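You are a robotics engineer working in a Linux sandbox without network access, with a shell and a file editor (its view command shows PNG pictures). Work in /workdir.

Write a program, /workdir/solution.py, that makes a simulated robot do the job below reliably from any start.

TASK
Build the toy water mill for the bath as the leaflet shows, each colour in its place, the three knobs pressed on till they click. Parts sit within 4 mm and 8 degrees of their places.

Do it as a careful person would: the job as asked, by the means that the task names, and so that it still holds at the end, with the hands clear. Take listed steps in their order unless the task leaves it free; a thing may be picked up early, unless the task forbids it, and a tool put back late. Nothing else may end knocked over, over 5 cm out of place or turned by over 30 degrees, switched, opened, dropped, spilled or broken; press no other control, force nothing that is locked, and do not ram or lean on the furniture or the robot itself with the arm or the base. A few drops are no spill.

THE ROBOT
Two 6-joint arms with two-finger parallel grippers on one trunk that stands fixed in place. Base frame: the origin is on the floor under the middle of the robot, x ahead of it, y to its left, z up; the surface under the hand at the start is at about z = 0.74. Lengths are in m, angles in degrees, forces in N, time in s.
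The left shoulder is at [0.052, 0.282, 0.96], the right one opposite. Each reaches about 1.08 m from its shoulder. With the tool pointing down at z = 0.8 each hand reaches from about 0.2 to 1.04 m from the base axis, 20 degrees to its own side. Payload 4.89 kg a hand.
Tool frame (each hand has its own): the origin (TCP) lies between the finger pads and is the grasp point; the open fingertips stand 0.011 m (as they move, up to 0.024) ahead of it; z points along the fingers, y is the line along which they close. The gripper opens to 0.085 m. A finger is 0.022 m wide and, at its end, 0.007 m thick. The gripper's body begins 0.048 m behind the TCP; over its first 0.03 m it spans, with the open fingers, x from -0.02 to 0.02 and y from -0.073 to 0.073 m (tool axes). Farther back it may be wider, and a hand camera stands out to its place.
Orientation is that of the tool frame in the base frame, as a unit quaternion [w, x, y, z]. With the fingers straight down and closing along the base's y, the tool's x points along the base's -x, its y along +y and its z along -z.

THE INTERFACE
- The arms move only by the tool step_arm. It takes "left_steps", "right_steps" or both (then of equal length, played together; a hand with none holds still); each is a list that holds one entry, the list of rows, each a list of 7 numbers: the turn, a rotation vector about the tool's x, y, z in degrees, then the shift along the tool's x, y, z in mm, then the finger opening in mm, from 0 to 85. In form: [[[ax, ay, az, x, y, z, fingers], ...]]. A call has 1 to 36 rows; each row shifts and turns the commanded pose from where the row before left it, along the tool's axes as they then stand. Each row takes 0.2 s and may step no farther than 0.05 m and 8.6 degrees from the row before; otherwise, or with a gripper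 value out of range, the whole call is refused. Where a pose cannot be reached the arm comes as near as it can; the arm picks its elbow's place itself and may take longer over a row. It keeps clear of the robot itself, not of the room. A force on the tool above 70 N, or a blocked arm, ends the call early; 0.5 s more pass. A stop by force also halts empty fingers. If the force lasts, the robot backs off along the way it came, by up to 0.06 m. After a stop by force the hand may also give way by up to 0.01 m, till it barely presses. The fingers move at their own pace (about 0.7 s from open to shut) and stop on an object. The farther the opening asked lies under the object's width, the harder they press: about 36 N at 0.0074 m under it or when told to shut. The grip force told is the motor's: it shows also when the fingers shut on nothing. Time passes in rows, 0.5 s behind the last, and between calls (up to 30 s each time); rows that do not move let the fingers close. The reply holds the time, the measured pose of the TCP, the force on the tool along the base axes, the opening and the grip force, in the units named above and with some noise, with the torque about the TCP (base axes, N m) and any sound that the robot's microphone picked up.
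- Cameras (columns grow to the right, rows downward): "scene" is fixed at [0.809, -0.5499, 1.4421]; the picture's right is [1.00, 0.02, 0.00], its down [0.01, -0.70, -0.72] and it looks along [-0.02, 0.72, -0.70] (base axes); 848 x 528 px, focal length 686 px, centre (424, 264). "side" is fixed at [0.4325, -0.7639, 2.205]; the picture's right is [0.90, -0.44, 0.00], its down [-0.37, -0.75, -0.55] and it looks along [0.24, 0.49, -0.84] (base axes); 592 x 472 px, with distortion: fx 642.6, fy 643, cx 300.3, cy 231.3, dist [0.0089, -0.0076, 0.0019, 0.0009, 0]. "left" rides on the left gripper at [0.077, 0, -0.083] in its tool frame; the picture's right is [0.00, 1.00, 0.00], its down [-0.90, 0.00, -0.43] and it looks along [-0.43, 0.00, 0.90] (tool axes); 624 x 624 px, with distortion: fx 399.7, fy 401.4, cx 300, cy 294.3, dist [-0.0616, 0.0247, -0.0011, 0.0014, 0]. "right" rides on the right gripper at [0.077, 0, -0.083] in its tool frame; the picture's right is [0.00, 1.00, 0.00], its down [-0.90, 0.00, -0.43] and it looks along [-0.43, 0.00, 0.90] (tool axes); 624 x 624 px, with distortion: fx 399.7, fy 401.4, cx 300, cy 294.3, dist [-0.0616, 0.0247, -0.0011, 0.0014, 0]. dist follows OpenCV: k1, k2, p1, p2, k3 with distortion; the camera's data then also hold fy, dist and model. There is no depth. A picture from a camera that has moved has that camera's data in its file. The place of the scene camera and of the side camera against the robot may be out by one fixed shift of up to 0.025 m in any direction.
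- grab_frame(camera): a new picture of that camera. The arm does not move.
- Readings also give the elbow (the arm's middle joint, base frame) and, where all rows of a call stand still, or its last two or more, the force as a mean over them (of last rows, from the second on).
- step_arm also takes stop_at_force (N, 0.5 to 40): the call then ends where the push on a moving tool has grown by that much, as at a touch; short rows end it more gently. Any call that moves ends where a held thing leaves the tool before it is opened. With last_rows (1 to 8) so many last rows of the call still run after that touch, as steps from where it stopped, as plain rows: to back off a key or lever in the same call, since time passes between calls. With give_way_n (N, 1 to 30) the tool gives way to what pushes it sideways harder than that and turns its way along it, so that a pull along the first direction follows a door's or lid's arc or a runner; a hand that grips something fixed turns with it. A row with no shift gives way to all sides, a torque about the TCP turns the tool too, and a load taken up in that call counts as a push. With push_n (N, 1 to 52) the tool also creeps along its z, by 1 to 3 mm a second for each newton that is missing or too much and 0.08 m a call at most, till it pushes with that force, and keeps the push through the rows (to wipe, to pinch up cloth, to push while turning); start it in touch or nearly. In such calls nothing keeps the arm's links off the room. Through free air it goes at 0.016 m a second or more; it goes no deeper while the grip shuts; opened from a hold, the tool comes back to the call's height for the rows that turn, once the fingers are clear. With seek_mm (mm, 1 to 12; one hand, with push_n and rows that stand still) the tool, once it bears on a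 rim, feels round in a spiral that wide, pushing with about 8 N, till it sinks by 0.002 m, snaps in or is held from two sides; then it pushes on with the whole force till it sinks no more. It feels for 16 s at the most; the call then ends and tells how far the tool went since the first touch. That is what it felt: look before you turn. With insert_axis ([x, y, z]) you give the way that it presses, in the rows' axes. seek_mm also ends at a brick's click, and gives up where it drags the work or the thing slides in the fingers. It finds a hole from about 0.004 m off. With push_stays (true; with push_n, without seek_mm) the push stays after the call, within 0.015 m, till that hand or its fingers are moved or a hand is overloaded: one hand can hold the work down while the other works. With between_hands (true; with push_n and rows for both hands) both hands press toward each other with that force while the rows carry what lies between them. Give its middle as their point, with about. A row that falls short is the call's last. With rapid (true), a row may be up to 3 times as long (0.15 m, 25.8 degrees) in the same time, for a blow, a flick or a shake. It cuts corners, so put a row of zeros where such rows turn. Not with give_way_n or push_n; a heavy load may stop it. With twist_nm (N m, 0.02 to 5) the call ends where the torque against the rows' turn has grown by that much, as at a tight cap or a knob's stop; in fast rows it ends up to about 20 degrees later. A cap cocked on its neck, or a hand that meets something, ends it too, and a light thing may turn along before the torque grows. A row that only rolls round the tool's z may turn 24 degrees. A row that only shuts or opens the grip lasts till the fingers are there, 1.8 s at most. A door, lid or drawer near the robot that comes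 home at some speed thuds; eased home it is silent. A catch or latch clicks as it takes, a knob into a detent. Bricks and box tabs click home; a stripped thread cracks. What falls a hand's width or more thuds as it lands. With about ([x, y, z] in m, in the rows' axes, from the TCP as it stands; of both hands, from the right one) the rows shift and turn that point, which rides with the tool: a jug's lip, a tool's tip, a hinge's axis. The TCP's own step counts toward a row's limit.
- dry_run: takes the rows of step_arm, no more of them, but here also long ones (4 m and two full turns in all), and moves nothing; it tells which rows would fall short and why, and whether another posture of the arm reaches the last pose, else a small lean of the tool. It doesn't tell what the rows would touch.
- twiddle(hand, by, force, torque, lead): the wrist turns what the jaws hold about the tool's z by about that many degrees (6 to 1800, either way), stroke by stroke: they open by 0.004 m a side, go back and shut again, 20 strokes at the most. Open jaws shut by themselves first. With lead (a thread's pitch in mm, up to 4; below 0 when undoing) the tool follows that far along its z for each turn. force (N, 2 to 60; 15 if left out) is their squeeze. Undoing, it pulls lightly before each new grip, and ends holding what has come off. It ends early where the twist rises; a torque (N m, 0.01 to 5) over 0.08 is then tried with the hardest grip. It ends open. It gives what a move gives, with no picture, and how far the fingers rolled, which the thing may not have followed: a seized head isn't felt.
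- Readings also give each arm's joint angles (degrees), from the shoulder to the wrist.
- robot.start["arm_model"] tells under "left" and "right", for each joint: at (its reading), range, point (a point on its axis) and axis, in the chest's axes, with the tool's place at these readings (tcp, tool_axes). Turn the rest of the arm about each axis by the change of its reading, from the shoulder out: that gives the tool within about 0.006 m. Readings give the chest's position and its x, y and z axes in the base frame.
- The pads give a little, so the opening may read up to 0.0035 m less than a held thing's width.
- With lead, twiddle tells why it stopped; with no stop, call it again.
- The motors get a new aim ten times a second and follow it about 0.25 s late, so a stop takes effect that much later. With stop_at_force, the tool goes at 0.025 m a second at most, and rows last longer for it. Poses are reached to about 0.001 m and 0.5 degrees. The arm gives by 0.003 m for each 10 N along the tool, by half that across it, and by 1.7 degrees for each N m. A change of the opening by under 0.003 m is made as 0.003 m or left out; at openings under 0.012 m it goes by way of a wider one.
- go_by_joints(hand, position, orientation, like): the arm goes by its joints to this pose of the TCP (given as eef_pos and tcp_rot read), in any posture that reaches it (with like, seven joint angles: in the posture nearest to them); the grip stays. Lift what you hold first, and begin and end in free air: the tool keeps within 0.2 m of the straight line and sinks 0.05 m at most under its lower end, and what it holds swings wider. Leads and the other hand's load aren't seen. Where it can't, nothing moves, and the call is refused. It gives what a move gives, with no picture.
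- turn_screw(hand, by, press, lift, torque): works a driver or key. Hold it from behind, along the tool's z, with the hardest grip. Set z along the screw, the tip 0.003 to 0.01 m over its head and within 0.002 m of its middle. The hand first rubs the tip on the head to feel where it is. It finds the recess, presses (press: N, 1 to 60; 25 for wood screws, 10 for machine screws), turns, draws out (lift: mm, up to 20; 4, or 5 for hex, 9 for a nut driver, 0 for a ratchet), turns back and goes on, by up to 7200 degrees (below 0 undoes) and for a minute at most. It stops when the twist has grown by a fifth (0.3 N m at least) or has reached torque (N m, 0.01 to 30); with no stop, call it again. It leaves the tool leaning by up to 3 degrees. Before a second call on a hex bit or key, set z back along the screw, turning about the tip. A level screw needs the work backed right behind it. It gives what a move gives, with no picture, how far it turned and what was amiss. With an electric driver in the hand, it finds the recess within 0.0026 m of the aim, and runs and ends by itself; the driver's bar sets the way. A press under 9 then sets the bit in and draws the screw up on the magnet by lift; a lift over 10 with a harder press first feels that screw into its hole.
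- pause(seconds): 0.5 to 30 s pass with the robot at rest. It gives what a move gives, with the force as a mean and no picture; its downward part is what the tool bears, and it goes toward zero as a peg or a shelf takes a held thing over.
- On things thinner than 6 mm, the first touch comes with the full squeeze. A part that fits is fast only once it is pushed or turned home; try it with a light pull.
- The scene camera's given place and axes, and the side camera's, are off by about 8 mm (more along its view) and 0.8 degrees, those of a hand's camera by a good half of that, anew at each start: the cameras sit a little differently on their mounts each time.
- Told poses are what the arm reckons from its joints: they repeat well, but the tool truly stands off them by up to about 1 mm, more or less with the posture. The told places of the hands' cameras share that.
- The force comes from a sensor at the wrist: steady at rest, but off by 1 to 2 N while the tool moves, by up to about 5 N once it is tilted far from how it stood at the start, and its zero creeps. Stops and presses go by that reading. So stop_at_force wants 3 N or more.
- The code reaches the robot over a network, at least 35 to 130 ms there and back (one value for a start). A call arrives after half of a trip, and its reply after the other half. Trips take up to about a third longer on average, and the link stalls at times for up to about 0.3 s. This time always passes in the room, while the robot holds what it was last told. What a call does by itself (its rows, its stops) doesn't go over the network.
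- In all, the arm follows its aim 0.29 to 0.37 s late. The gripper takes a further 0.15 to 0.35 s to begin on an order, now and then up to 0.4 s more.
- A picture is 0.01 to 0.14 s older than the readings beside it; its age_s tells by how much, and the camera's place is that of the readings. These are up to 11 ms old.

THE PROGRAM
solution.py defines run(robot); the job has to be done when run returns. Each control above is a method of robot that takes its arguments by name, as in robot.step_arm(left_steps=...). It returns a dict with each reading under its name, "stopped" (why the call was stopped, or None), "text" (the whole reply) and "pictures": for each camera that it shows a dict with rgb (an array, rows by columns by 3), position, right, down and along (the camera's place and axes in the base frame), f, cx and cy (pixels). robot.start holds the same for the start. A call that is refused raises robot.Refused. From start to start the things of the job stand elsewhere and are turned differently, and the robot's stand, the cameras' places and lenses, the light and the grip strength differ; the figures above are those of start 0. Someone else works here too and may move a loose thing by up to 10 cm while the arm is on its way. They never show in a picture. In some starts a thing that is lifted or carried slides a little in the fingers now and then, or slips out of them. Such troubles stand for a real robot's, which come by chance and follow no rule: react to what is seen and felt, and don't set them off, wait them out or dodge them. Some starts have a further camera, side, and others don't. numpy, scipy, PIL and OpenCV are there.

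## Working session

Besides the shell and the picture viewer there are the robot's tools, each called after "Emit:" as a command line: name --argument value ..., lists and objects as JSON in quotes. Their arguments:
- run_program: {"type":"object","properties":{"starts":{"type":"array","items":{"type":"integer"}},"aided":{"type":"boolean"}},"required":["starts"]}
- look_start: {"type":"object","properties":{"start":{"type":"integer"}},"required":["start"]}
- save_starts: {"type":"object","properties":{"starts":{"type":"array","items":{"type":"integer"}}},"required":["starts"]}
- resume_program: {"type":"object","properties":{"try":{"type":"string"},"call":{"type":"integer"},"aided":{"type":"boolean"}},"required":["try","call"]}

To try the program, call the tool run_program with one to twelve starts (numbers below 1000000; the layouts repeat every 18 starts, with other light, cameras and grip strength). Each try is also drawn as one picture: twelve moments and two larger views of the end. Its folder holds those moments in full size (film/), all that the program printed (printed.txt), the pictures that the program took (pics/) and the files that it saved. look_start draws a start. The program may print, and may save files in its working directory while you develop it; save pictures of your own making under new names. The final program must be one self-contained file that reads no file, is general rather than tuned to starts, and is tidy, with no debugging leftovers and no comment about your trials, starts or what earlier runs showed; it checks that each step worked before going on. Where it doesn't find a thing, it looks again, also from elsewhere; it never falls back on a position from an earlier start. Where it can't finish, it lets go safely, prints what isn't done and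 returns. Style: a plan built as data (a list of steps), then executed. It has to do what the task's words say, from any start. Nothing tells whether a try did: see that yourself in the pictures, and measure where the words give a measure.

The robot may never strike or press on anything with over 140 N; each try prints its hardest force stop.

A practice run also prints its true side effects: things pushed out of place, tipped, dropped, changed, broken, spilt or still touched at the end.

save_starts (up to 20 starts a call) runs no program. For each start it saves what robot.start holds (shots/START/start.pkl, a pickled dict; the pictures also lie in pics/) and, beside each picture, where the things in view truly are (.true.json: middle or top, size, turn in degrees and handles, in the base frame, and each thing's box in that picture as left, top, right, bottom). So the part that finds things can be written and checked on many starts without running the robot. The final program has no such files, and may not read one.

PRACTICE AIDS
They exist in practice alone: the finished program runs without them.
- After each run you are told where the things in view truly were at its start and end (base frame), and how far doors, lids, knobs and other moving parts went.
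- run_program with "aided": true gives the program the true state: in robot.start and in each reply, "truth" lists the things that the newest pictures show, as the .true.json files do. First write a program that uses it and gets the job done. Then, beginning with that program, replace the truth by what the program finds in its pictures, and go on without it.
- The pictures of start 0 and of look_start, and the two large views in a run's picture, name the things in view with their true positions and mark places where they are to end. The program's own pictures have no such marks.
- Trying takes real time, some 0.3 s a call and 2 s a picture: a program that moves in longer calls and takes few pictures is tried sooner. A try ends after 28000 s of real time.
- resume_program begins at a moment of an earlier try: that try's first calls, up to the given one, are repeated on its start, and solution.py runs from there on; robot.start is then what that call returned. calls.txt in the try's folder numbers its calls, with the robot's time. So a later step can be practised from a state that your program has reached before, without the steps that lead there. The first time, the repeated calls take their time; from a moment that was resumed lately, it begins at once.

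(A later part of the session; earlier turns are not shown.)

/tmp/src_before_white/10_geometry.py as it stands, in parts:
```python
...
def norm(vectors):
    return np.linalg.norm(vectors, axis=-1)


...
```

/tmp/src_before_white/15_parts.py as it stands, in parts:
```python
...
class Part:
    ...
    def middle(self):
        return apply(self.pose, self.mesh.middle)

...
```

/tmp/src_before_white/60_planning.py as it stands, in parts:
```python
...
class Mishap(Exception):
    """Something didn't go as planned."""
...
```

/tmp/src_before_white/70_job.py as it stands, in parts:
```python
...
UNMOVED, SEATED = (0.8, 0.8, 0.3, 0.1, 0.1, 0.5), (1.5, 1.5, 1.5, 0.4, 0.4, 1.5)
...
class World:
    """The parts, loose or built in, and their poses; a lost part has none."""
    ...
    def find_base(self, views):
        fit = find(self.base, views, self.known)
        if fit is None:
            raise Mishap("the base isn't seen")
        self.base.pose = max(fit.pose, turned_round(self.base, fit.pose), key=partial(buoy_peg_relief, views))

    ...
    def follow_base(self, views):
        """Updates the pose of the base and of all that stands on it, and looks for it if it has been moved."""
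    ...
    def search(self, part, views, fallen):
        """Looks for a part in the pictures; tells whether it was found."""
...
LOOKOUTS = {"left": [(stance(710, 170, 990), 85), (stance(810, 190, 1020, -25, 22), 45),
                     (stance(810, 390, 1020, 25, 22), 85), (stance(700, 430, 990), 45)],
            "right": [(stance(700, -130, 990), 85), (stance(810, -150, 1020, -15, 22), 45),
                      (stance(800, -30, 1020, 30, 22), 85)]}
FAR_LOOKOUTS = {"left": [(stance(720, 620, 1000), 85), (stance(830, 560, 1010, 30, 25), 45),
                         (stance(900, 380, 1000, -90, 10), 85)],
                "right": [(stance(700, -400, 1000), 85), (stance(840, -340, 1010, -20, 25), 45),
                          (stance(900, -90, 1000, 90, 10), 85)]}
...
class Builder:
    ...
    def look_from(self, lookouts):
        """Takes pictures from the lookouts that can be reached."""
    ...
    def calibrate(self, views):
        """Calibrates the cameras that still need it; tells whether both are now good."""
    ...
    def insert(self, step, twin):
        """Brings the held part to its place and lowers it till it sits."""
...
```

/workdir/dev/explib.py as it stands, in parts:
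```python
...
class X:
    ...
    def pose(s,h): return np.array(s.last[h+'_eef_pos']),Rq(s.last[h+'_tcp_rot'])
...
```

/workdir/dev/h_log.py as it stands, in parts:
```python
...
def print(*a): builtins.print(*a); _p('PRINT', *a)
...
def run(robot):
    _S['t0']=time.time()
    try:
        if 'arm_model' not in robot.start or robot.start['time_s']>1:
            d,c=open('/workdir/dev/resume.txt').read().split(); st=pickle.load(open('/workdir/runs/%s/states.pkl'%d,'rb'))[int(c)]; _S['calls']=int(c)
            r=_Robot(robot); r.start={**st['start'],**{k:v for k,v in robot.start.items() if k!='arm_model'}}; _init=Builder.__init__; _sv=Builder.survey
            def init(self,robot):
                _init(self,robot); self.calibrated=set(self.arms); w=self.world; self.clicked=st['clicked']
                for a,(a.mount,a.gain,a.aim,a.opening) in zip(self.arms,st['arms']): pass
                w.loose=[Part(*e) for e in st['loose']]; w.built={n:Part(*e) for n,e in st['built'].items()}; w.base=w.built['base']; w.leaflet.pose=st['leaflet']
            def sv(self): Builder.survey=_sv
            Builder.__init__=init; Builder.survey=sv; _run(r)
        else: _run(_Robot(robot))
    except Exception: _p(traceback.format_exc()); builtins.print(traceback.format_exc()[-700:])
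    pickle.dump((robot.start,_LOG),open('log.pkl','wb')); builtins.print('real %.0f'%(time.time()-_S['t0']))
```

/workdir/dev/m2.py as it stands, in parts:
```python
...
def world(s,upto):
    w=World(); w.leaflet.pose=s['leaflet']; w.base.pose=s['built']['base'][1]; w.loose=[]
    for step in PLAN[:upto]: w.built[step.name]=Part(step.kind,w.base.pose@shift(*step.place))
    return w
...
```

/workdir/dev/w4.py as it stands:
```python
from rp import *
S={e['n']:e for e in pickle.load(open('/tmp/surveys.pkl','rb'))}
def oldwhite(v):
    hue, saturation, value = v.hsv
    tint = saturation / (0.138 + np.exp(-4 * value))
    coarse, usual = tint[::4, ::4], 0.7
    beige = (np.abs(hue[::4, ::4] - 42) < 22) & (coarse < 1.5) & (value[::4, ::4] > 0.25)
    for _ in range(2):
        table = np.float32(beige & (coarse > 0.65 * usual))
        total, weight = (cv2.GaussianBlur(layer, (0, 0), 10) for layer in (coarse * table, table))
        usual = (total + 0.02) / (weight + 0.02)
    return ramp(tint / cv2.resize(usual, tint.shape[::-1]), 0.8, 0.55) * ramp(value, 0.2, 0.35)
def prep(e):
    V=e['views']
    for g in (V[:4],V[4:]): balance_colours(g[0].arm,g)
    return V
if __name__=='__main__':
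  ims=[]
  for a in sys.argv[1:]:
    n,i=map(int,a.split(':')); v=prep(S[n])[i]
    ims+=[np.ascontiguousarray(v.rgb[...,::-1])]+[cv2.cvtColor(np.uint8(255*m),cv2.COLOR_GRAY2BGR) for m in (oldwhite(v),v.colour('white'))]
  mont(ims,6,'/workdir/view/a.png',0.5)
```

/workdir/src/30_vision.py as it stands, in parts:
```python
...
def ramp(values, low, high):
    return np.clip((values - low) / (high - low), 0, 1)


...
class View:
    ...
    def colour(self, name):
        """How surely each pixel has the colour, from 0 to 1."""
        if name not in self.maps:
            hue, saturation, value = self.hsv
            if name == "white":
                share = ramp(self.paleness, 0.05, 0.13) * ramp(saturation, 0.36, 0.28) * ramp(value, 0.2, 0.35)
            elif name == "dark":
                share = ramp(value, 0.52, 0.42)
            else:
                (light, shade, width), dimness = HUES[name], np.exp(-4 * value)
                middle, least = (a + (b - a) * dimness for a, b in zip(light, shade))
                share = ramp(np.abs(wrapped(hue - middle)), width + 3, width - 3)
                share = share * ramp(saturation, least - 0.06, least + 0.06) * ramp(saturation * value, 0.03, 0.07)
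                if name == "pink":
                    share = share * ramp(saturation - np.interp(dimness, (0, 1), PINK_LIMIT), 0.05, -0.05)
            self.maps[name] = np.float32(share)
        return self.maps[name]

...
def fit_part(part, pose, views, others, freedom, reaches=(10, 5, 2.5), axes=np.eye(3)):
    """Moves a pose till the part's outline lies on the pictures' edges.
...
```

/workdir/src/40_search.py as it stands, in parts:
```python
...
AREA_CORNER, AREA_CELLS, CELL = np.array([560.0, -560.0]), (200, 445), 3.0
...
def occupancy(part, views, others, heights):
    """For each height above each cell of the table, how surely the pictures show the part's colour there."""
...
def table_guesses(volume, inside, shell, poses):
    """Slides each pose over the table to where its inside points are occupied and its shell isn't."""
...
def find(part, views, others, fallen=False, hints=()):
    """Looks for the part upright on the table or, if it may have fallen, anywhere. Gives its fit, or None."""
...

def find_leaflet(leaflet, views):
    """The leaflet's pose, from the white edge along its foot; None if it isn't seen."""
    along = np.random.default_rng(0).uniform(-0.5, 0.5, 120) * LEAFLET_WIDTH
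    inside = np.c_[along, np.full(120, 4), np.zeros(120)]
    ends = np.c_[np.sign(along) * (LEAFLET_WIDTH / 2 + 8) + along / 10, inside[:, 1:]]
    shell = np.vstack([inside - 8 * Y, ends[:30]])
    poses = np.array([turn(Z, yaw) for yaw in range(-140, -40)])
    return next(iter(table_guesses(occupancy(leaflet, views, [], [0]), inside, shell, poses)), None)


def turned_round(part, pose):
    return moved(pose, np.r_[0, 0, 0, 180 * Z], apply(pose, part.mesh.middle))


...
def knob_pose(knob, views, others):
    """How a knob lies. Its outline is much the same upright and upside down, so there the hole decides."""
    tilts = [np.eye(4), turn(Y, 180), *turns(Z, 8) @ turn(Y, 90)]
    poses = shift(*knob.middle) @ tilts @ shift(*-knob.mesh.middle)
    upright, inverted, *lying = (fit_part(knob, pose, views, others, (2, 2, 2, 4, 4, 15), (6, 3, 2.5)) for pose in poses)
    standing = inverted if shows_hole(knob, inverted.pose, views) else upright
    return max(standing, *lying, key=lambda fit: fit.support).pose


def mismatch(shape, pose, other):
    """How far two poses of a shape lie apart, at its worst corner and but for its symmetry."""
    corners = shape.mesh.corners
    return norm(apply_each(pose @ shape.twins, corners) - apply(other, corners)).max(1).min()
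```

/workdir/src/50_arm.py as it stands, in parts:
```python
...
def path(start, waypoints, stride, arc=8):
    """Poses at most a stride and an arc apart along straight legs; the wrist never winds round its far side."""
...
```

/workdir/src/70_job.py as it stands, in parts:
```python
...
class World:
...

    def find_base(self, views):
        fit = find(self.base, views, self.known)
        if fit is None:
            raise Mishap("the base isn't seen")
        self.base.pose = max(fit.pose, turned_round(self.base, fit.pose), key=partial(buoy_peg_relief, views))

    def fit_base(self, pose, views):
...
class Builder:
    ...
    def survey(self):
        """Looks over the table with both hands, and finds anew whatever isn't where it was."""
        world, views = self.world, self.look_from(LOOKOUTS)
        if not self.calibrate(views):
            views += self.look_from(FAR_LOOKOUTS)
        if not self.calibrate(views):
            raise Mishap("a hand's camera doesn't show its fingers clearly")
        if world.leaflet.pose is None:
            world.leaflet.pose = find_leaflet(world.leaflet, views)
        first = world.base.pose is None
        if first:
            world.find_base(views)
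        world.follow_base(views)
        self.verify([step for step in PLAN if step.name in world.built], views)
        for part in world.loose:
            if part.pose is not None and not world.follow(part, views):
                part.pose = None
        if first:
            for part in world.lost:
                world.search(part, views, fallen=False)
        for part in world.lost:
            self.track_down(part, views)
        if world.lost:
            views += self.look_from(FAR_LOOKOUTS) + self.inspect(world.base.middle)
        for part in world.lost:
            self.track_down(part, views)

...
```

View /workdir/view/a.png

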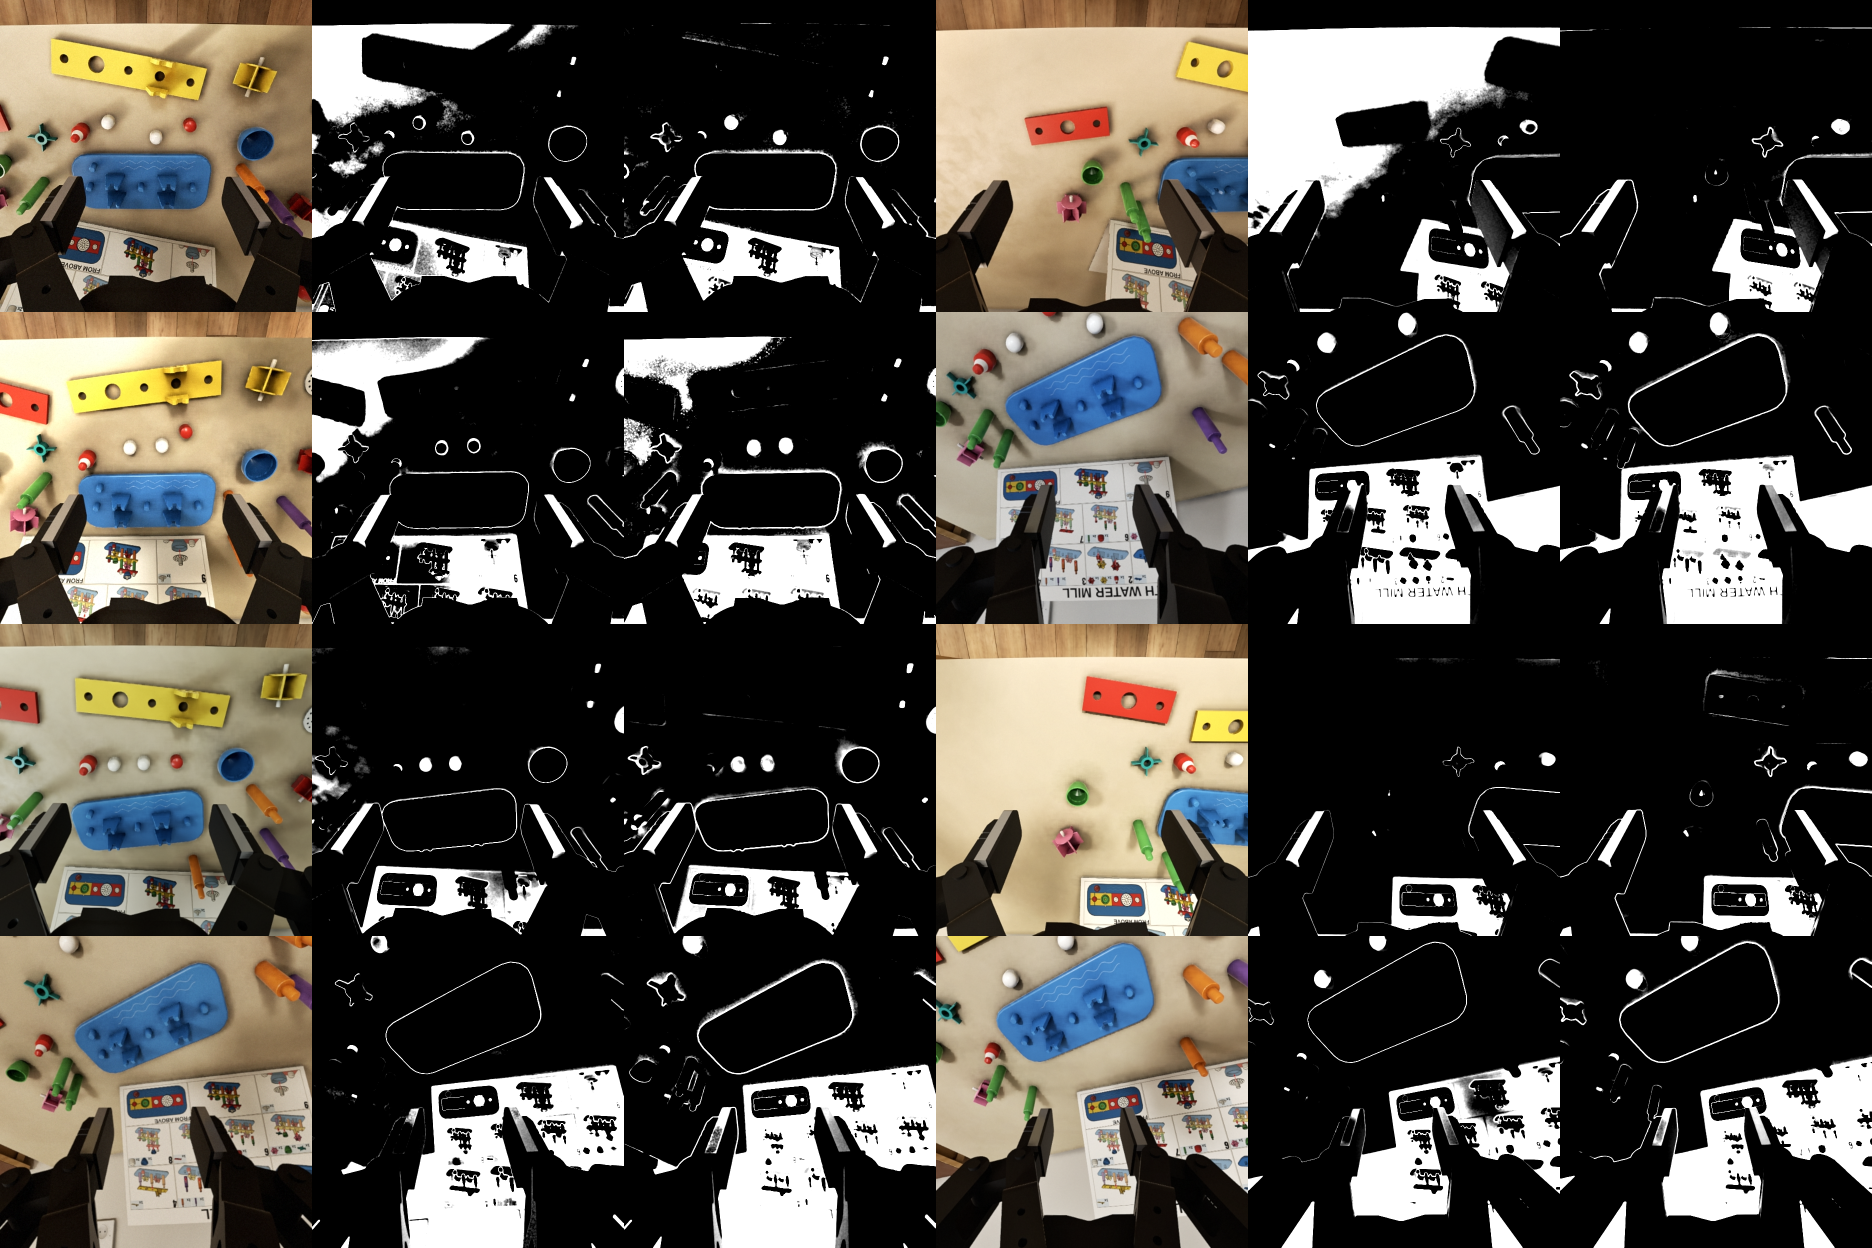

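```bash
cd /workdir && cat > /tmp/e1.py <<'EOF'
import sys; sys.path.insert(0,'/workdir/dev'); from ed import *
sub('30_vision',[("ramp(self.paleness, 0.05, 0.13)","ramp(self.paleness, 0.06, 0.14)")])
sub('40_search',[('''def find_leaflet(leaflet, views):
    """The leaflet's pose, from the white edge along its foot; None if it isn't seen."""
''','''def find_leaflet(leaflet, base, views):
    """The pose of the leaflet that stands behind the base, from the white edge along its foot; None if it isn't seen."""
'''),
('''    return next(iter(table_guesses(occupancy(leaflet, views, [], [0]), inside, shell, poses)), None)
''','''    white = occupancy(leaflet, views, [], [0])
    white[:, AREA_CORNER[0] + CELL * np.arange(AREA_CELLS[0]) < base.middle[0]] = 0
    return next(iter(table_guesses(white, inside, shell, poses)), None)
'''),
('''    upright, inverted, *lying = (fit_part(knob, pose, views, others, (2, 2, 2, 4, 4, 15), (6, 3, 2.5)) for pose in poses)
''','''    freedom = 2, 2, 2, 4, 4, 15
    upright, inverted, *lying = (fit_part(knob, pose, views, others, freedom, (6, 3, 2.5)) for pose in poses)
''')])
sub('40_search',[('''"""The pose of the leaflet that stands behind the base, from the white edge along its foot; None if it isn't seen."""''','''"""The pose of the leaflet behind the base, from the white edge along its foot; None if it isn't seen."""''')])
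sub('70_job',[('''    def find_base(self, views):
        fit = find(self.base, views, self.known)
        if fit is None:
            raise Mishap("the base isn't seen")
        self.base.pose = max(fit.pose, turned_round(self.base, fit.pose), key=partial(buoy_peg_relief, views))
''','''    def find_site(self, views):
        """Looks for the base and the leaflet, unless they are known; tells whether both now are."""
        base, leaflet = self.base, self.leaflet
        if base.pose is None:
            fit = find(base, views, self.known)
            base.pose = fit and max(fit.pose, turned_round(base, fit.pose), key=partial(buoy_peg_relief, views))
        if base.pose is not None and leaflet.pose is None:
            leaflet.pose = find_leaflet(leaflet, base, views)
        return leaflet.pose is not None
'''),
('''        world, views = self.world, self.look_from(LOOKOUTS)
        if not self.calibrate(views):
            views += self.look_from(FAR_LOOKOUTS)
        if not self.calibrate(views):
            raise Mishap("a hand's camera doesn't show its fingers clearly")
        if world.leaflet.pose is None:
            world.leaflet.pose = find_leaflet(world.leaflet, views)
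        first = world.base.pose is None
        if first:
            world.find_base(views)
        world.follow_base(views)
''','''        world, views = self.world, self.look_from(LOOKOUTS)
        first = world.base.pose is None
        if not (self.calibrate(views) and world.find_site(views)):
            views += self.look_from(FAR_LOOKOUTS)
            if not self.calibrate(views):
                raise Mishap("a hand's camera doesn't show its fingers clearly")
            world.find_site(views)
        if world.base.pose is None:
            raise Mishap("the base isn't seen")
        world.follow_base(views)
''')])
EOF
python3 /tmp/e1.py; cd dev; cat > w6.py <<'EOF'
from w4 import *
for n,e in S.items():
    if n%2!=int(sys.argv[1]): continue
    V=prep(e); w=World(); t=time.time(); ok=w.find_site(V); w.follow_base(V)
    for p in w.lost: w.search(p,V,False)
    out=[]
    for p in [w.leaflet,w.base]+w.loose:
        if p.pose is None: out.append(p.kind+' LOST'); continue
        d=min([mismatch(p.shape,p.pose,q) if not p.shape.turned else norm((p.pose-q)[:3,3]) for k,q in e['parts'] if k==p.kind] or [999])
        if d>0.6: out.append('%s %.1f'%(p.kind,d))
    sup=['%.2f'%fit_part(p,p.pose,V,w.known,UNMOVED,(2.5,)).support for p in w.loose if p.colour=='white' and p.pose is not None]
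    print(n,ok,w.leaflet.pose[:2,3],sup,out,'%.0fs'%(time.time()-t),flush=True)
EOF
(python3 w6.py 0 > /tmp/o0 2>&1 &  python3 w6.py 1 > /tmp/o1 2>&1; wait); cat /tmp/o0 /tmp/o1 | sort -n
```

```text
Still running in the background as job /tmp/bash_jobs.1000/220339af7245 (pid 7954).
```

```bash
ls /tmp/bash_jobs.1000/220339af7245; cat /tmp/bash_jobs.1000/220339af7245/rc 2>/dev/null; cat /tmp/o0 /tmp/o1 | sort -n; ps aux | grep w6 | head
```

```text
pid
rc
stderr
stdout
waiter
0
0 True [1061.  100.] ['1.00', '0.85', '0.87'] [] 30s
1 True [986.  73.] ['1.00', '0.96', '0.91'] ['leaflet 3.0'] 29s
2 True [1016.  127.] ['1.00', '0.79', '0.78'] ['leaflet 6.7'] 28s
3 True [1082.  121.] ['1.00', '0.86', '0.84'] ['leaflet 4.2'] 31s
4 True [1001.  298.] ['1.00', '0.89', '0.93'] [] 31s
5 True [1058.   46.] ['1.00', '0.70', '0.80'] ['leaflet 6.7'] 31s
6 True [1091.  256.] ['1.00', '0.82', '0.87'] ['leaflet 6.7'] 27s
7 True [1079.  133.] ['1.00', '0.90', '0.89'] ['leaflet 6.7'] 36s
8 True [1067.  178.] ['1.00', '0.86', '0.77'] ['leaflet 7.2'] 33s
9 True [1052.   61.] ['1.00', '0.84', '0.74'] ['leaflet 8.1'] 30s
10 True [1022.    1.] ['1.00', '0.92', '0.95'] ['leaflet 6.7'] 31s
11 True [1079.   64.] ['1.00', '0.89', '0.80'] ['leaflet 6.0'] 33s
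12 True [1082.  214.] ['1.00', '0.72', '0.79'] ['leaflet 6.7', 'white knob 0.6', 'white knob 0.8'] 32s
13 True [1058.   16.] ['1.00', '0.86', '0.88'] ['leaflet 4.2'] 34s
15 True [998. 238.] ['1.00', '0.88', '0.84'] ['leaflet 6.0', 'short bridge 2.7'] 638s
17 True [1007.   67.] ['1.00', '0.90', '0.82'] ['leaflet 3.0', 'white knob 0.7'] 14s
19 True [986.  76.] ['1.00', '0.93', '0.98'] ['leaflet 3.0'] 14s
21 True [1082.  121.] ['1.00', '0.91', '0.91'] ['leaflet 6.7'] 14s
25 True [1079.  130.] ['1.00', '0.87', '0.87'] [] 15s
29 True [1076.   58.] ['1.00', '0.85', '0.83'] ['leaflet 6.7'] 15s
31 True [1061.   10.] ['1.00', '0.93', '0.86'] ['leaflet 6.0'] 15s
33 True [998. 238.] ['1.00', '0.93', '0.91'] ['leaflet 3.0'] 15s
agent     8101  0.0  0.0   4320  2580 ?        S    05:30   0:00 grep w6
```

```bash
cat /tmp/bash_jobs.1000/220339af7245/stderr; free -m; cd /workdir/dev; sed -i 's/for n,e in S.items():/for n in list(S):\n    e=S.pop(n)/; s/if n%2!=int(sys.argv\[1\]): continue/if str(n) not in sys.argv[1:]: continue/' w6.py; timeout 500 python3 w6.py 14 15 16 18 20 22 24 28 34
```

```text
               total        used        free      shared  buff/cache   available
Mem:            3984         287        3761          13         120        3697
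Swap:              0           0           0
14 True [1037.   94.] ['1.00', '0.83', '0.88'] ['leaflet 4.2', 'white knob 0.6'] 15s
15 True [998. 238.] ['1.00', '0.88', '0.84'] ['leaflet 6.0', 'short bridge 2.7'] 15s
16 True [1073.  259.] ['1.00', '0.94', '0.95'] ['leaflet 3.0'] 15s
18 True [1061.  103.] ['1.00', '0.83', '0.74'] [] 16s
20 True [1016.  127.] ['1.00', '0.83', '0.74'] ['leaflet 533.8', 'long bridge 0.7', 'short bridge 0.8', 'small funnel 2.0', 'spinner 1.7', 'white knob 999.0', 'white knob 999.0'] 14s
22 True [1001.  298.] ['1.00', '0.92', '0.84'] [] 13s
24 True [1091.  262.] ['1.00', '0.88', '0.66'] ['leaflet 6.0', 'spinner 0.7'] 13s
28 True [1025.   -8.] ['1.00', '0.74', '0.76'] ['leaflet 4.2', 'base 1.3', 'short bridge 2.3'] 12s
34 True [1070.  253.] ['1.00', '0.96', '0.91'] ['leaflet 7.1'] 12s
```

```bash
cd /workdir && cat src/60_planning.py
```

```text
# ---------------------------------------------------------------------------------------------
# Planning grasps and ways. Every part is approached and left straight from above.
# ---------------------------------------------------------------------------------------------

# An empty hand travels over the tallest loose part, wherever that is; a part is carried low, lest it fall far.
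TRAVEL_FLOOR, CARRY_FLOOR = TABLE + 118, TABLE + 22
# The middle of the table's handiest area, and how near to the table's front edge a part may be brought.
HANDY, FRONT_LIMIT = np.array([760, 30, TABLE]), 630.0
TAKE_GAP, RELEASE_GAP, CLEARANCE = 6.0, 4.0, 1.2
# How far the fingertips may reach past the middle of a grip.
BITES = (16, 12, 9, 7, 5.5, 4, 2.5, 1, 0)


class Mishap(Exception):
    """Something didn't go as planned."""


class Terrain:
    """The tops of parts, as obstacles for whatever comes from above, and the least height for travel."""
    CORNER, CELLS, CELL = np.array([200.0, -800.0], np.float32), (550, 800), 2.0

    def __init__(self, parts, floor=TRAVEL_FLOOR):
        self.tops, self.floor = {0: np.zeros(self.CELLS, np.float32)}, floor
        for part in parts:
            points = part.points(1.4)
            np.maximum.at(self.tops[0].ravel(), self.cells(points), np.float32(points[:, 2]))

    def cells(self, points):
        rows, columns = (np.clip(np.int32((points[..., k] - self.CORNER[k]) / self.CELL + 0.5), 0, self.CELLS[k] - 1)
                         for k in (0, 1))
        return rows * self.CELLS[1] + columns

    def top(self, cells, margin):
        if margin not in self.tops:
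            size = 2 * round(margin / self.CELL) + 1
            form = cv2.MORPH_ELLIPSE if margin < 30 else cv2.MORPH_RECT
            self.tops[margin] = cv2.dilate(self.tops[0], cv2.getStructuringElement(form, (size, size)))
        return self.tops[margin].ravel()[cells]

    def overlaps(self, points, *margins):
        """How far each set of points has to rise to stand over all that lies within each margin of it."""
        cells = self.cells(points)
        return [(self.top(cells, margin) - points[..., 2]).max(-1) for margin in margins]

    def travel_rise(self, points):
        """How far each set of points has to rise to travel; below zero if it could go lower."""
        return np.maximum(self.overlaps(points, 20)[0] + 20, self.floor - points[..., 2].min(-1))

    def clear_of(self, pose, points):
        """The tool pose, raised till these points on the tool can travel."""
        return raised(pose, max(self.travel_rise(apply(pose, points)), 0))

    def meets_arm(self, arm, angles):
        return self.overlaps(arm.chain.wrist(angles), 70)[0] > -70


@dataclass(frozen=True, eq=False)
class Grasp:
    """The tool's pose in a part's frame, for one of its grips."""
    grip: Grip
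    tool: np.ndarray
    bite: float


@lru_cache(maxsize=None)
def grasps_of(shape):
    return [Grasp(grip, shift(*grip.middle) @ swing(Y, np.array(grip.across)) @ turn(Y, lean)
                  @ shift(z=bite - tip_reach(grip.width)), bite)
            for grip in shape.grips for lean in np.arange(-180, 180, 7.5) for bite in BITES]


def stance_costs(arm, part, tools, width, gap, terrain):
    """How awkward each tool pose is, with the fingers round the part; inf where it can't be taken up."""
    opening = round(width + 2 * gap)
    hand = hand_points(opening) + Z * (tip_reach(width) - tip_reach(opening))
    costs = np.full(len(tools), np.inf)
    upright = (tools[:, 2, 2] < -0.54) & (np.abs(tools[:, 2, 1]) < 0.35)
    unwound = np.einsum("nij,ij->n", tools[:, :3, :3], DOWN[:3, :3]) > -0.85
    live = np.flatnonzero(upright & unwound)
    live = live[apply_each(tools[live], hand[ConvexHull(hand).vertices])[..., 2].min(1) > TABLE + CLEARANCE]
    points = apply_each(tools[live], hand)
    touching, *near = (overlap > -CLEARANCE for overlap in terrain.overlaps(points, 2, 4, 6, 10, 16))
    free = ~touching & (Terrain([part]).overlaps(points, 0)[0] < -CLEARANCE)
    live, points, near = live[free], points[free], np.array(near)[:, free]
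    if not len(live):
        return costs
    rise = np.maximum(terrain.travel_rise(points), terrain.travel_rise(part.points(8))) + 15
    (low, easy), (high, easy_high) = arm.chain.solve(tools[live]), arm.chain.solve(raised(tools[live], rise))
    elbow, roll = np.minimum(low, high)[:, Chain.ELBOW], low[:, Chain.ROLL]
    lean = np.degrees(np.arcsin(-tools[live, 2, 0]))
    cost = np.array([1.5, 0.6, 0.3, 0.15]) @ near + ((lean - 5) / 25) ** 2 + (roll / 100) ** 2
    cost += (np.maximum(35 - elbow, 0) / 14) ** 2 + np.abs(np.degrees(tools[live, 2, 1])) / 2.5
    costs[live] = np.where(easy & easy_high & ~terrain.meets_arm(arm, low), cost, np.inf)
    return costs


def fingertip_stances(leans):
    """Tool poses, all round and at these leans, with the shut fingertips at the origin; and the lean of each."""
    tips = [spin @ turn(Y, -lean) @ DOWN @ shift(z=-tip_reach(0)) for lean in leans for spin in turns(Z, 24)]
    return np.array(tips), np.repeat(leans, 24)


def pressing_stance(arms, knob, terrain):
    """An arm, and the tool's pose in the knob's frame at which its shut fingertips touch the knob's top."""
    tips, leans = fingertip_stances(range(0, 25, 4))
    tips = raised(tips, knob.mesh.high[2])
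    costs = np.array([stance_costs(arm, knob, raised(knob.pose @ tips, 8), 0, 0, terrain) for arm in arms])
    costs += (leans / 6) ** 2
    if np.isinf(costs.min()):
        raise Mishap(f"no hand reaches the {knob.kind}'s top")
    side, k = np.unravel_index(costs.argmin(), costs.shape)
    return arms[side], tips[k]


@dataclass(eq=False)
class Stop:
    """Where a part is let go, and the pose at which it then comes to rest."""
    release: np.ndarray
    rest: np.ndarray
    effort: float = 0.0


@dataclass
class Carry:
    """A way to take a part from a pose to a stop with one grasp. The twins turn it at both ends."""
    cost: float
    arm: Arm = None
    grasp: Grasp = None
    start_twin: np.ndarray = None
    end_twin: np.ndarray = None
    stop: Stop = None


@dataclass
class Shove:
    """A push with shut fingertips: the tool's pose at its start, and the way that it goes."""
    cost: float
    arm: Arm = None
    start: np.ndarray = None
    way: np.ndarray = None


def cheapest(options):
    """The option that costs least; None if none is feasible."""
    return min((option for option in options if option and np.isfinite(option.cost)), key=lambda option: option.cost,
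               default=None)


def tipped(shape, rest, other):
    """Poses, tipped on the table from one rest toward another, from which the part drops back into the first."""
    corners = shape.mesh.hull.points[shape.mesh.hull.vertices]
    toward = max(shape.twins[:, :3, :3] @ other[2, :3] @ rest[:3, :3].T, key=lambda up: up[2])
    axis, poses = np.cross(toward, Z), []
    for degrees in range(5, 85, 5):
        pose = turn(unit(axis), degrees) @ rest
        lowest = min(corners, key=lambda corner: corner @ pose[2, :3])
        poses.append(shift(*apply(rest, lowest) * [1, 1, 0] - apply(pose, lowest)) @ pose)
    heights = [apply(pose, shape.mesh.mass_centre)[2] for pose in poses]
    safe = int(np.argmax(heights)) - 3
    return [poses[safe], poses[safe // 2]] if norm(axis) > 0.3 and safe > 1 else []


def remoteness(spots):
    return norm((spots - HANDY) * [2, 1, 0])


def free_spots(terrain, room, count):
    """Places on the table, well apart, with this much room around them; the handiest first."""
    spots = np.mgrid[660:880:15, -260:520:15, TABLE:TABLE + 1].reshape(3, -1).T
    cramped = sum(terrain.top(terrain.cells(spots), round(room + margin)) > 0 for margin in (12, 25, 40, 55, 90))
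    chosen = []
    for k in np.argsort(remoteness(spots) + 90 * cramped):
        if cramped[k] < 5 and len(chosen) < count and all(norm(spots[k] - spot) > 100 for spot in chosen):
            chosen.append(spots[k])
    return chosen


class Planner:
    """Finds how to carry one part among the others, shunning the tool poses that have failed before."""

    def __init__(self, arms, part, terrain, failed):
        self.arms, self.part, self.terrain, self.failed, self.known = arms, part, terrain, failed, {}
        self.tumbled = (part.pose @ part.shape.twins)[:, 2, 2].max() < 0.98
        self.spots = free_spots(terrain, part.mesh.radius, 3)

    def tool_costs(self, arm, pose, tools, width, gap):
        costs = stance_costs(arm, Part(self.part.kind, pose), tools, width, gap, self.terrain)
        for failed in self.failed:
            near = norm(tools[:, :3, 3] - failed[:3, 3]) < 30
            costs += 8 * near * ramp(norm((tools - failed)[:, :3, :3].reshape(-1, 9)), 1.2, 0.2)
        return costs

    def stances(self, arm, pose, gap):
        """For each grasp, the least cost of holding the part at this pose, and the twin that gives it."""
        key, shape = (arm.side, pose.tobytes(), gap), self.part.shape
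            costs = []
            for grip, grasps in itertools.groupby(grasps_of(shape), lambda grasp: grasp.grip):
                tools = (pose @ shape.twins @ np.array([grasp.tool for grasp in grasps])[:, None]).reshape(-1, 4, 4)
                costs.append(self.tool_costs(arm, pose, tools, grip.width, gap).reshape(-1, len(shape.twins)))
            costs = np.vstack(costs)
            self.known[key] = costs.min(1), shape.twins[costs.argmin(1)]

    def carry(self, start, stop, into_mill=False):
        """The best single grasp from a pose to a stop."""
        grasps, options = grasps_of(self.part.shape), [Carry(np.inf)]
        tools = np.array([grasp.tool for grasp in grasps])
        shallow = np.array([4 / (1 + grasp.bite / 2) for grasp in grasps])
        for arm in self.arms:
            take, start_twins = self.stances(arm, start, TAKE_GAP)
            if np.isfinite(take.min()):
                leave, end_twins = self.stances(arm, stop.release, RELEASE_GAP if into_mill else TAKE_GAP)
                slanting = (stop.release @ end_twins @ tools)[:, 2, 2] > -0.78
                costs = take + leave + shallow + stop.effort + 10 * into_mill * slanting
                k = costs.argmin()
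                options.append(Carry(costs[k], arm, grasps[k], start_twins[k], end_twins[k], stop))
        return min(options, key=lambda carry: carry.cost)

    def stopovers(self, spot, yaw):
        """Ways to set the part down at a spot, to be grasped anew: upright or, if it has tumbled, in any way."""
        shape, stops = self.part.shape, []
        rests = shape.rests if self.tumbled else shape.rests[:1]
        for k, rest in enumerate(rests):
            leaning = [pose for other in rests[k + 1:] for pose in tipped(shape, rest, other)]
            for spin in (0, 90, 180, 270, 45, 225):
                there = shift(*spot) @ turn(Z, yaw + spin)
                if spin == 0 or not (shape.turned and abs(rest[2, 2]) > 0.99):
                    resting = there @ rest
                    stops.append(Stop(resting, resting, 3))
                stops += [Stop(there @ pose, resting, 4 + angle(pose[2, :3], rest[2, :3]) / 12) for pose in leaning]
        return stops

    def first_leg(self, end):
        """The carry to begin with: to the end, or to a stopover from which the end is easier to reach; or None."""
        start = self.part.pose
        if all(np.isinf(self.stances(arm, start, TAKE_GAP)[0].min()) for arm in self.arms):
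            return None
        best = self.carry(start, end, into_mill=True)
        cost = best.cost
        for spot in self.spots:
            if cost < (25 if best.stop is not end else 12):
                break
            stops = self.stopovers(spot, heading(end.rest[:, 0]))
            rests = {id(stop.rest): stop.rest for stop in stops}
            onward = {key: self.carry(rest, end, into_mill=True).cost for key, rest in rests.items()}
            for key in 2 * [*rests] if self.tumbled else ():
                ways = [self.carry(rests[key], stop).cost + onward[id(stop.rest)] for stop in stops]
                onward[key] = min(onward[key], *ways)
            for stop in stops:
                first = self.carry(start, stop)
                if first.cost + onward[id(stop.rest)] < cost:
                    best, cost = first, first.cost + onward[id(stop.rest)]
        return cheapest([best])

    def aside(self):
        """The best carry to a free spot, or None."""
        start = self.part.pose
        stops = [stop for spot in self.spots for stop in self.stopovers(spot, heading(start[:, 0]))]
        return cheapest(self.carry(start, stop) for stop in stops)

    def pushes(self):
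        """Pushes as (cost, way, height): they slide the part into the open or, if it is there, topple it."""
        points, pose, middle = self.part.points(3), self.part.pose, self.part.middle
        low, high = points[:, 2].min(), points[:, 2].max()
        tangled, hemmed_in = self.terrain.overlaps(points, 0, 25)
        for direction in level(circle(1, 16), 0):
            way = 60 * direction
            swept = points + np.linspace(0, way, 7)[1:, None]
            if self.terrain.overlaps(swept, 0)[0].max() > max(tangled, 0) + 2:
                continue
            if direction[0] < 0 and swept[..., 0].min() < FRONT_LIMIT:
                continue
            crowding = sum(overlap > 0 for overlap in self.terrain.overlaps(swept[-1], 4, 12, 25, 40))
            if self.tumbled and hemmed_in < 0 and remoteness(middle) < 330:
                stoutness = np.ptp(points @ direction) / (high - low)
                yield crowding + 6 * stoutness + 4 * (1 + direction @ pose[:3, 2]), way, high - 6
            else:
                for height in np.linspace(low + 2.5, high - 5, 4):
                    yield 3 * crowding + remoteness(middle + way) / 12 + (height - low) / 6, way, height

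    def shoves(self, cost, way, height):
        """For each arm, the best stance for a push through the part's centre of mass."""
        pose, direction = self.part.pose, unit(way)
        centre, points = apply(pose, self.part.mesh.mass_centre), self.part.points(3)
        ahead, aside = np.array([direction, np.cross(Z, direction)]) @ (points - centre).T
        met = ahead[(np.abs(aside) < 14) & (points[:, 2] > height + 2)]
        if not len(met):
            return
        tips, leans = fingertip_stances((0, 20, 35, 50))
        start = shift(*(centre + (met.min() - 18) * direction)[:2], height)
        tools = raised(start @ tips, PAD_HALF_WIDTH * np.sin(np.radians(leans)))
        for arm in self.arms:
            stages = [shift(*gone) for gone in np.linspace(0, way, 5)]
            costs = np.max([self.tool_costs(arm, stage @ pose, stage @ tools, 0, 0) for stage in stages], 0)
            yield Shove(cost + costs.min() / 2, arm, tools[costs.argmin()], way)

    def best_shove(self):
        best = None
        for push in sorted(self.pushes(), key=lambda push: push[0]):
            if not best or push[0] < best.cost:
                best = cheapest([best, *self.shoves(*push)])
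        return best


def mileage(poses):
    """How far along a way each of its poses lies, counting turns too."""
    shifts = norm(np.diff(poses[:, :3, 3], axis=0))
    spins = norm(np.diff(poses[:, :3, :3], axis=0).reshape(-1, 9))
    return np.r_[0, np.cumsum(np.maximum(shifts, 150 * spins))]


def route(arm, goal, terrain, cargo, low):
    """A way from the arm's aim to a goal, clear for these points on the tool; if low, it hugs the terrain."""
    for back in (0, 80, 170):
        poses = np.array([arm.aim, *path(arm.aim, [shift(-back) @ arm.aim, shift(-back) @ goal, goal], 6, 2)])
        rises = terrain.travel_rise(apply_each(poses, cargo))
        rises[[0, -1]] = np.maximum(rises[[0, -1]], 0)
        heights = poses[:, 2, 3] + (rises if low else np.maximum(rises, 0))
        heights = np.minimum(np.maximum.accumulate(heights), np.maximum.accumulate(heights[::-1])[::-1])
        along = mileage(raised(poses, -poses[:, 2, 3]))
        poses[:, 2, 3] = (heights - 2 * np.abs(along - along[:, None])).max(1)
        angles, easy = arm.chain.solve(poses)
        if easy[6:].all() and not terrain.meets_arm(arm, angles)[6:].any():
            _, kept = np.unique(mileage(poses) // 22, return_index=True)
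            return [*poses[kept], poses[-1], goal]
    raise Mishap("no free way was found")
```

```bash
cd /workdir && cat dev/h_log.py; ls runs/016_start22* | head -20; grep -n -i "trouble\|drop\|not done" runs/016_start22*/out.txt | head -40; echo; grep -n -i "trouble\|drop\|not done" runs/016_start33*/out.txt | head -40
```

```text
# development harness: logs everything to out.txt / log.pkl
import pickle, sys, time, traceback, builtins
np.set_printoptions(precision=2, suppress=True, linewidth=250)
_OUT = open('out.txt', 'w', buffering=1); _LOG = []; _S = dict(calls=0, truth=None, b=None, t=0, seen={})
def _p(*a): builtins.print(*a, file=_OUT)
def print(*a): builtins.print(*a); _p('PRINT', *a)
_NAMES={'water mill base':'base','long mill bridge':'long bridge','short mill bridge':'short bridge','mill spinner':'spinner','mill sieve':'sieve','toy buoy':'buoy'}
def _kind(t): return _NAMES.get(t['name']) or t['name'].replace(' mill','').replace(' paddle','')
def _true(kind, mid):
    th=[t for t in (_S['truth'] or []) if _kind(t)==kind]
    if not th: return ''
    t=min(th,key=lambda t:norm(np.array(t['centre'])*1000-mid)); return 'true-est %s tilt %s yaw %s'%(np.array(t['centre'])*1000-mid,t['tilt'],t['yaw'])
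class _Robot:
    def __init__(s, r): s.r=r; s.start=r.start; s.Refused=r.Refused
    def step_arm(s, **k):
        r=s.r.step_arm(**k); _S['calls']+=1; side='left' if 'left_steps' in k else 'right'; _S['t']=r['time_s']
        _LOG.append(('step',k,{a:b for a,b in r.items() if a not in ('pictures','truth')}))
        extra=[l for l in r['text'].split('\n') if not l.startswith(('time_s','left_','right_','chest','truth')) and 'joints allow' not in l]
        _p('  #%d t%.0f %s n%d %s'%(_S['calls'],r['time_s'],side[0],len(k[side+'_steps'][0]),k.get('stop_at_force','')),np.array(r[side+'_eef_pos'])*1000,'F',r.get(side+'_mean force') or r[side+'_wrist_force'],'w %.1f'%(1000*r[side+'_grip_width']),' '.join(extra)[:230].replace("the force on the tool changed by as much as was asked; the commanded pose now lies on the row's line, as far along as the tool got",'TOUCH'))
        return r
    def grab_frame(s, **k):
        r=s.r.grab_frame(**k); _S['calls']+=1; _S['truth']=r.get('truth')
        if isinstance(_S['truth'],dict): _S['truth']=_S['truth'].get('things')
        _LOG.append(('grab',k,{'pictures':{c:{a:(b if a!='rgb' else cv2.imencode('.png',b)[1]) for a,b in p.items()} for c,p in r['pictures'].items()},'truth':_S['truth']}))
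        _p('  #%d LOOK'%_S['calls'],k['camera'],'pic',sum(l[0]=='grab' for l in _LOG)-1,*[l for l in r['text'].split('\n') if 'heard' in l])
        b=_S['b']
        for t in _S['truth'] or []:
            kd=_kind(t); ps=[p for p in b.world.known if p.kind==kd]
            if ps and not (b.hold and b.hold.part.kind==kd):
                d=min(norm(p.middle-np.array(t['centre'])*1000) for p in ps)
                if d>6 and _S['seen'].get(kd)!=round(d/5): _S['seen'][kd]=round(d/5); _p('    OFF',kd,'%.0f'%d,t['centre'],t['tilt'],t['yaw'])
        return r
_fh=Builder.follow_held
def _follow_held(self,view):
    p0=view.carried.pose; _depth[0]+=1; _fh(self,view); _depth[0]-=1; c=view.carried; d=step_between(p0,c.pose); d[:3]=c.middle-apply(p0,c.mesh.middle)
    f=_fit(c,c.pose,[view],self.world.known,STEADY,(2.5,)); _p('    SLID' if norm(d[:3])>2 or norm(d[3:])>2 else '    held',c.kind,'%d/%d'%(f.count,f.expected),'d',d,_true(c.kind,c.middle))
Builder.follow_held=_follow_held
_fit=fit_part; _depth=[0]
def fit_part(part,pose,views,others,freedom,*a):
    f=_fit(part,pose,views,others,freedom,*a)
    if not _depth[0]:
        mid=apply(f.pose,part.mesh.middle); d=step_between(pose,f.pose); d[:3]=mid-apply(pose,part.mesh.middle)
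        _p('    fit',part.kind,'v%d'%len(views),'%d/%d'%(f.count,f.expected),'cov %.2f'%coverage(part,f.pose,views,others),'at',mid.round(1),'d',d,_true(part.kind,mid))
    return f
_find=find
def find(part,views,*a):
    t=time.time(); _depth[0]+=1; f=_find(part,views,*a); _depth[0]-=1
    _p('    find',part.kind,f and ('%d/%d'%(f.count,f.expected),apply(f.pose,part.mesh.middle).round(1),f.pose[2,:3],_true(part.kind,apply(f.pose,part.mesh.middle))),'%.1fs'%(time.time()-t)); return f
_sip=World.seen_in_place
def _seen(self,step,views):
    _depth[0]+=1; r=_sip(self,step,views); _depth[0]-=1; p=self.built[step.name]; f=_fit(p,p.pose,views,self.known,STEADY,(2.5,)); pl=self.place_of(step)
    _p('    check',step.name,r,'v%d %d/%d cov %.2f'%(len(views),f.count,f.expected,coverage(p,p.pose,views,self.known)),'off',p.middle-apply(pl,p.mesh.middle),_true(p.kind,p.middle)); return r
World.seen_in_place=_seen
def _wrap(name,show=lambda *a,**k:''):
    f=getattr(Builder,name)
    def g(self,*a,**k):
        _S['b']=self; _p(name.upper(),show(*a,**k),'real %.0f'%(time.time()-_S['t0'])); return f(self,*a,**k)
    setattr(Builder,name,g)
_perf=Builder.perform
def _perform(self,step):
    if not self.hold:
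        w=self.world
        _ST[_S['calls']]=dict(arms=[(a.mount,a.gain,a.aim,a.opening) for a in self.arms],loose=[(p.kind,p.pose) for p in w.loose],built={n:(p.kind,p.pose) for n,p in w.built.items()},leaflet=w.leaflet.pose,clicked=set(self.clicked),start={k:v for k,v in self.arms[0].robot.start.items() if k not in ('pictures','truth')})
        pickle.dump(_ST,open('states.pkl','wb')); pickle.dump((self.arms[0].robot.start,_LOG),open('log.pkl','wb'))
    return _perf(self,step)
_ST={}; Builder.perform=_perform
def _lean(T): return '%.0f/%.0f'%(np.degrees(np.arcsin(-T[2,0])),wrapped(heading(T[:,1])-90))
_wrap('perform',lambda s:'%s call %d'%(s.name,_S['calls'])); _wrap('take',lambda p,c:'%s %s cost %.1f w %.0f bite %s %s>%s'%(p.kind,c.arm.side,c.cost,c.grasp.grip.width,c.grasp.bite,_lean(p.pose@c.start_twin@c.grasp.tool),_lean(c.stop.release@c.end_twin@c.grasp.tool)))
for _n in 'make_way shove insert press release survey put_down inspect track_down'.split(): _wrap(_n)
_move=Arm.move
def _mv(self,w,*a,**k):
    ok=_move(self,w,*a,**k); _OUT.seek(_OUT.tell()-1); _p(' g-p',step_between(self.pose,w[-1])[:3].round(1)); return ok
Arm.move=_mv
_run=run
def run(robot):
    _S['t0']=time.time()
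    try:
        if 'arm_model' not in robot.start or robot.start['time_s']>1:
            d,c=open('/workdir/dev/resume.txt').read().split(); st=pickle.load(open('/workdir/runs/%s/states.pkl'%d,'rb'))[int(c)]; _S['calls']=int(c)
            r=_Robot(robot); r.start={**st['start'],**{k:v for k,v in robot.start.items() if k!='arm_model'}}; _init=Builder.__init__; _sv=Builder.survey
            def init(self,robot):
                _init(self,robot); self.calibrated=set(self.arms); w=self.world; self.clicked=st['clicked']
                for a,(a.mount,a.gain,a.aim,a.opening) in zip(self.arms,st['arms']): pass
                w.loose=[Part(*e) for e in st['loose']]; w.built={n:Part(*e) for n,e in st['built'].items()}; w.base=w.built['base']; w.leaflet.pose=st['leaflet']
            def sv(self): Builder.survey=_sv
            Builder.__init__=init; Builder.survey=sv; _run(r)
        else: _run(_Robot(robot))
    except Exception: _p(traceback.format_exc()); builtins.print(traceback.format_exc()[-700:])
    pickle.dump((robot.start,_LOG),open('log.pkl','wb')); builtins.print('real %.0f'%(time.time()-_S['t0']))
calls.txt
film
film.png
log.pkl
out.txt
pics
printed.txt
solution.py
states.pkl
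470:FORCED DROP short bridge row 6
474:PRINT Trouble: the short bridge slipped out of the fingers
564:FORCED DROP white knob row 9
568:PRINT Trouble: the white knob slipped out of the fingers
635:FORCED DROP white knob row 9
639:PRINT Trouble: the white knob slipped out of the fingers
717:PRINT Trouble: the left white knob isn't seen over its place
719:FORCED DROP white knob row 2
868:FORCED DROP sieve row 14
872:PRINT Trouble: the sieve slipped out of the fingers
930:FORCED DROP sieve row 12
934:PRINT Trouble: the sieve slipped out of the fingers
1025:PRINT Trouble: no free way was found
1070:PRINT Trouble: the large funnel couldn't be grasped as it lay
1152:PRINT Trouble: the sieve couldn't be grasped as it lay
1193:PRINT Trouble: the sieve couldn't be grasped as it lay
1235:PRINT Trouble: the sieve couldn't be grasped as it lay
1277:PRINT Trouble: the sieve couldn't be grasped as it lay
1319:PRINT Trouble: the sieve couldn't be grasped as it lay
1361:PRINT Trouble: the sieve couldn't be grasped as it lay
1403:PRINT Trouble: the sieve couldn't be grasped as it lay
1452:PRINT Trouble: the sieve couldn't be grasped as it lay
1454:PRINT Not done: sieve

214:FORCED DROP long bridge row 10
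218:PRINT Trouble: the long bridge slipped out of the fingers
348:PRINT Trouble: the long bridge couldn't be grasped as it lay
404:PRINT Trouble: the long bridge couldn't be grasped as it lay
450:PRINT Trouble: the long bridge couldn't be grasped as it lay
509:FORCED DROP white knob row 7
513:PRINT Trouble: the white knob slipped out of the fingers
579:PRINT Trouble: the long bridge couldn't be grasped as it lay
640:PRINT Trouble: no long bridge is found
701:PRINT Trouble: no long bridge is found
762:PRINT Trouble: no long bridge is found
823:PRINT Trouble: no long bridge is found
825:PRINT Not done: long bridge, pink wheel, spinner, small funnel, red knob, left green pillar, middle green pillar, short bridge, left white knob, middle white knob, large funnel, sieve
```

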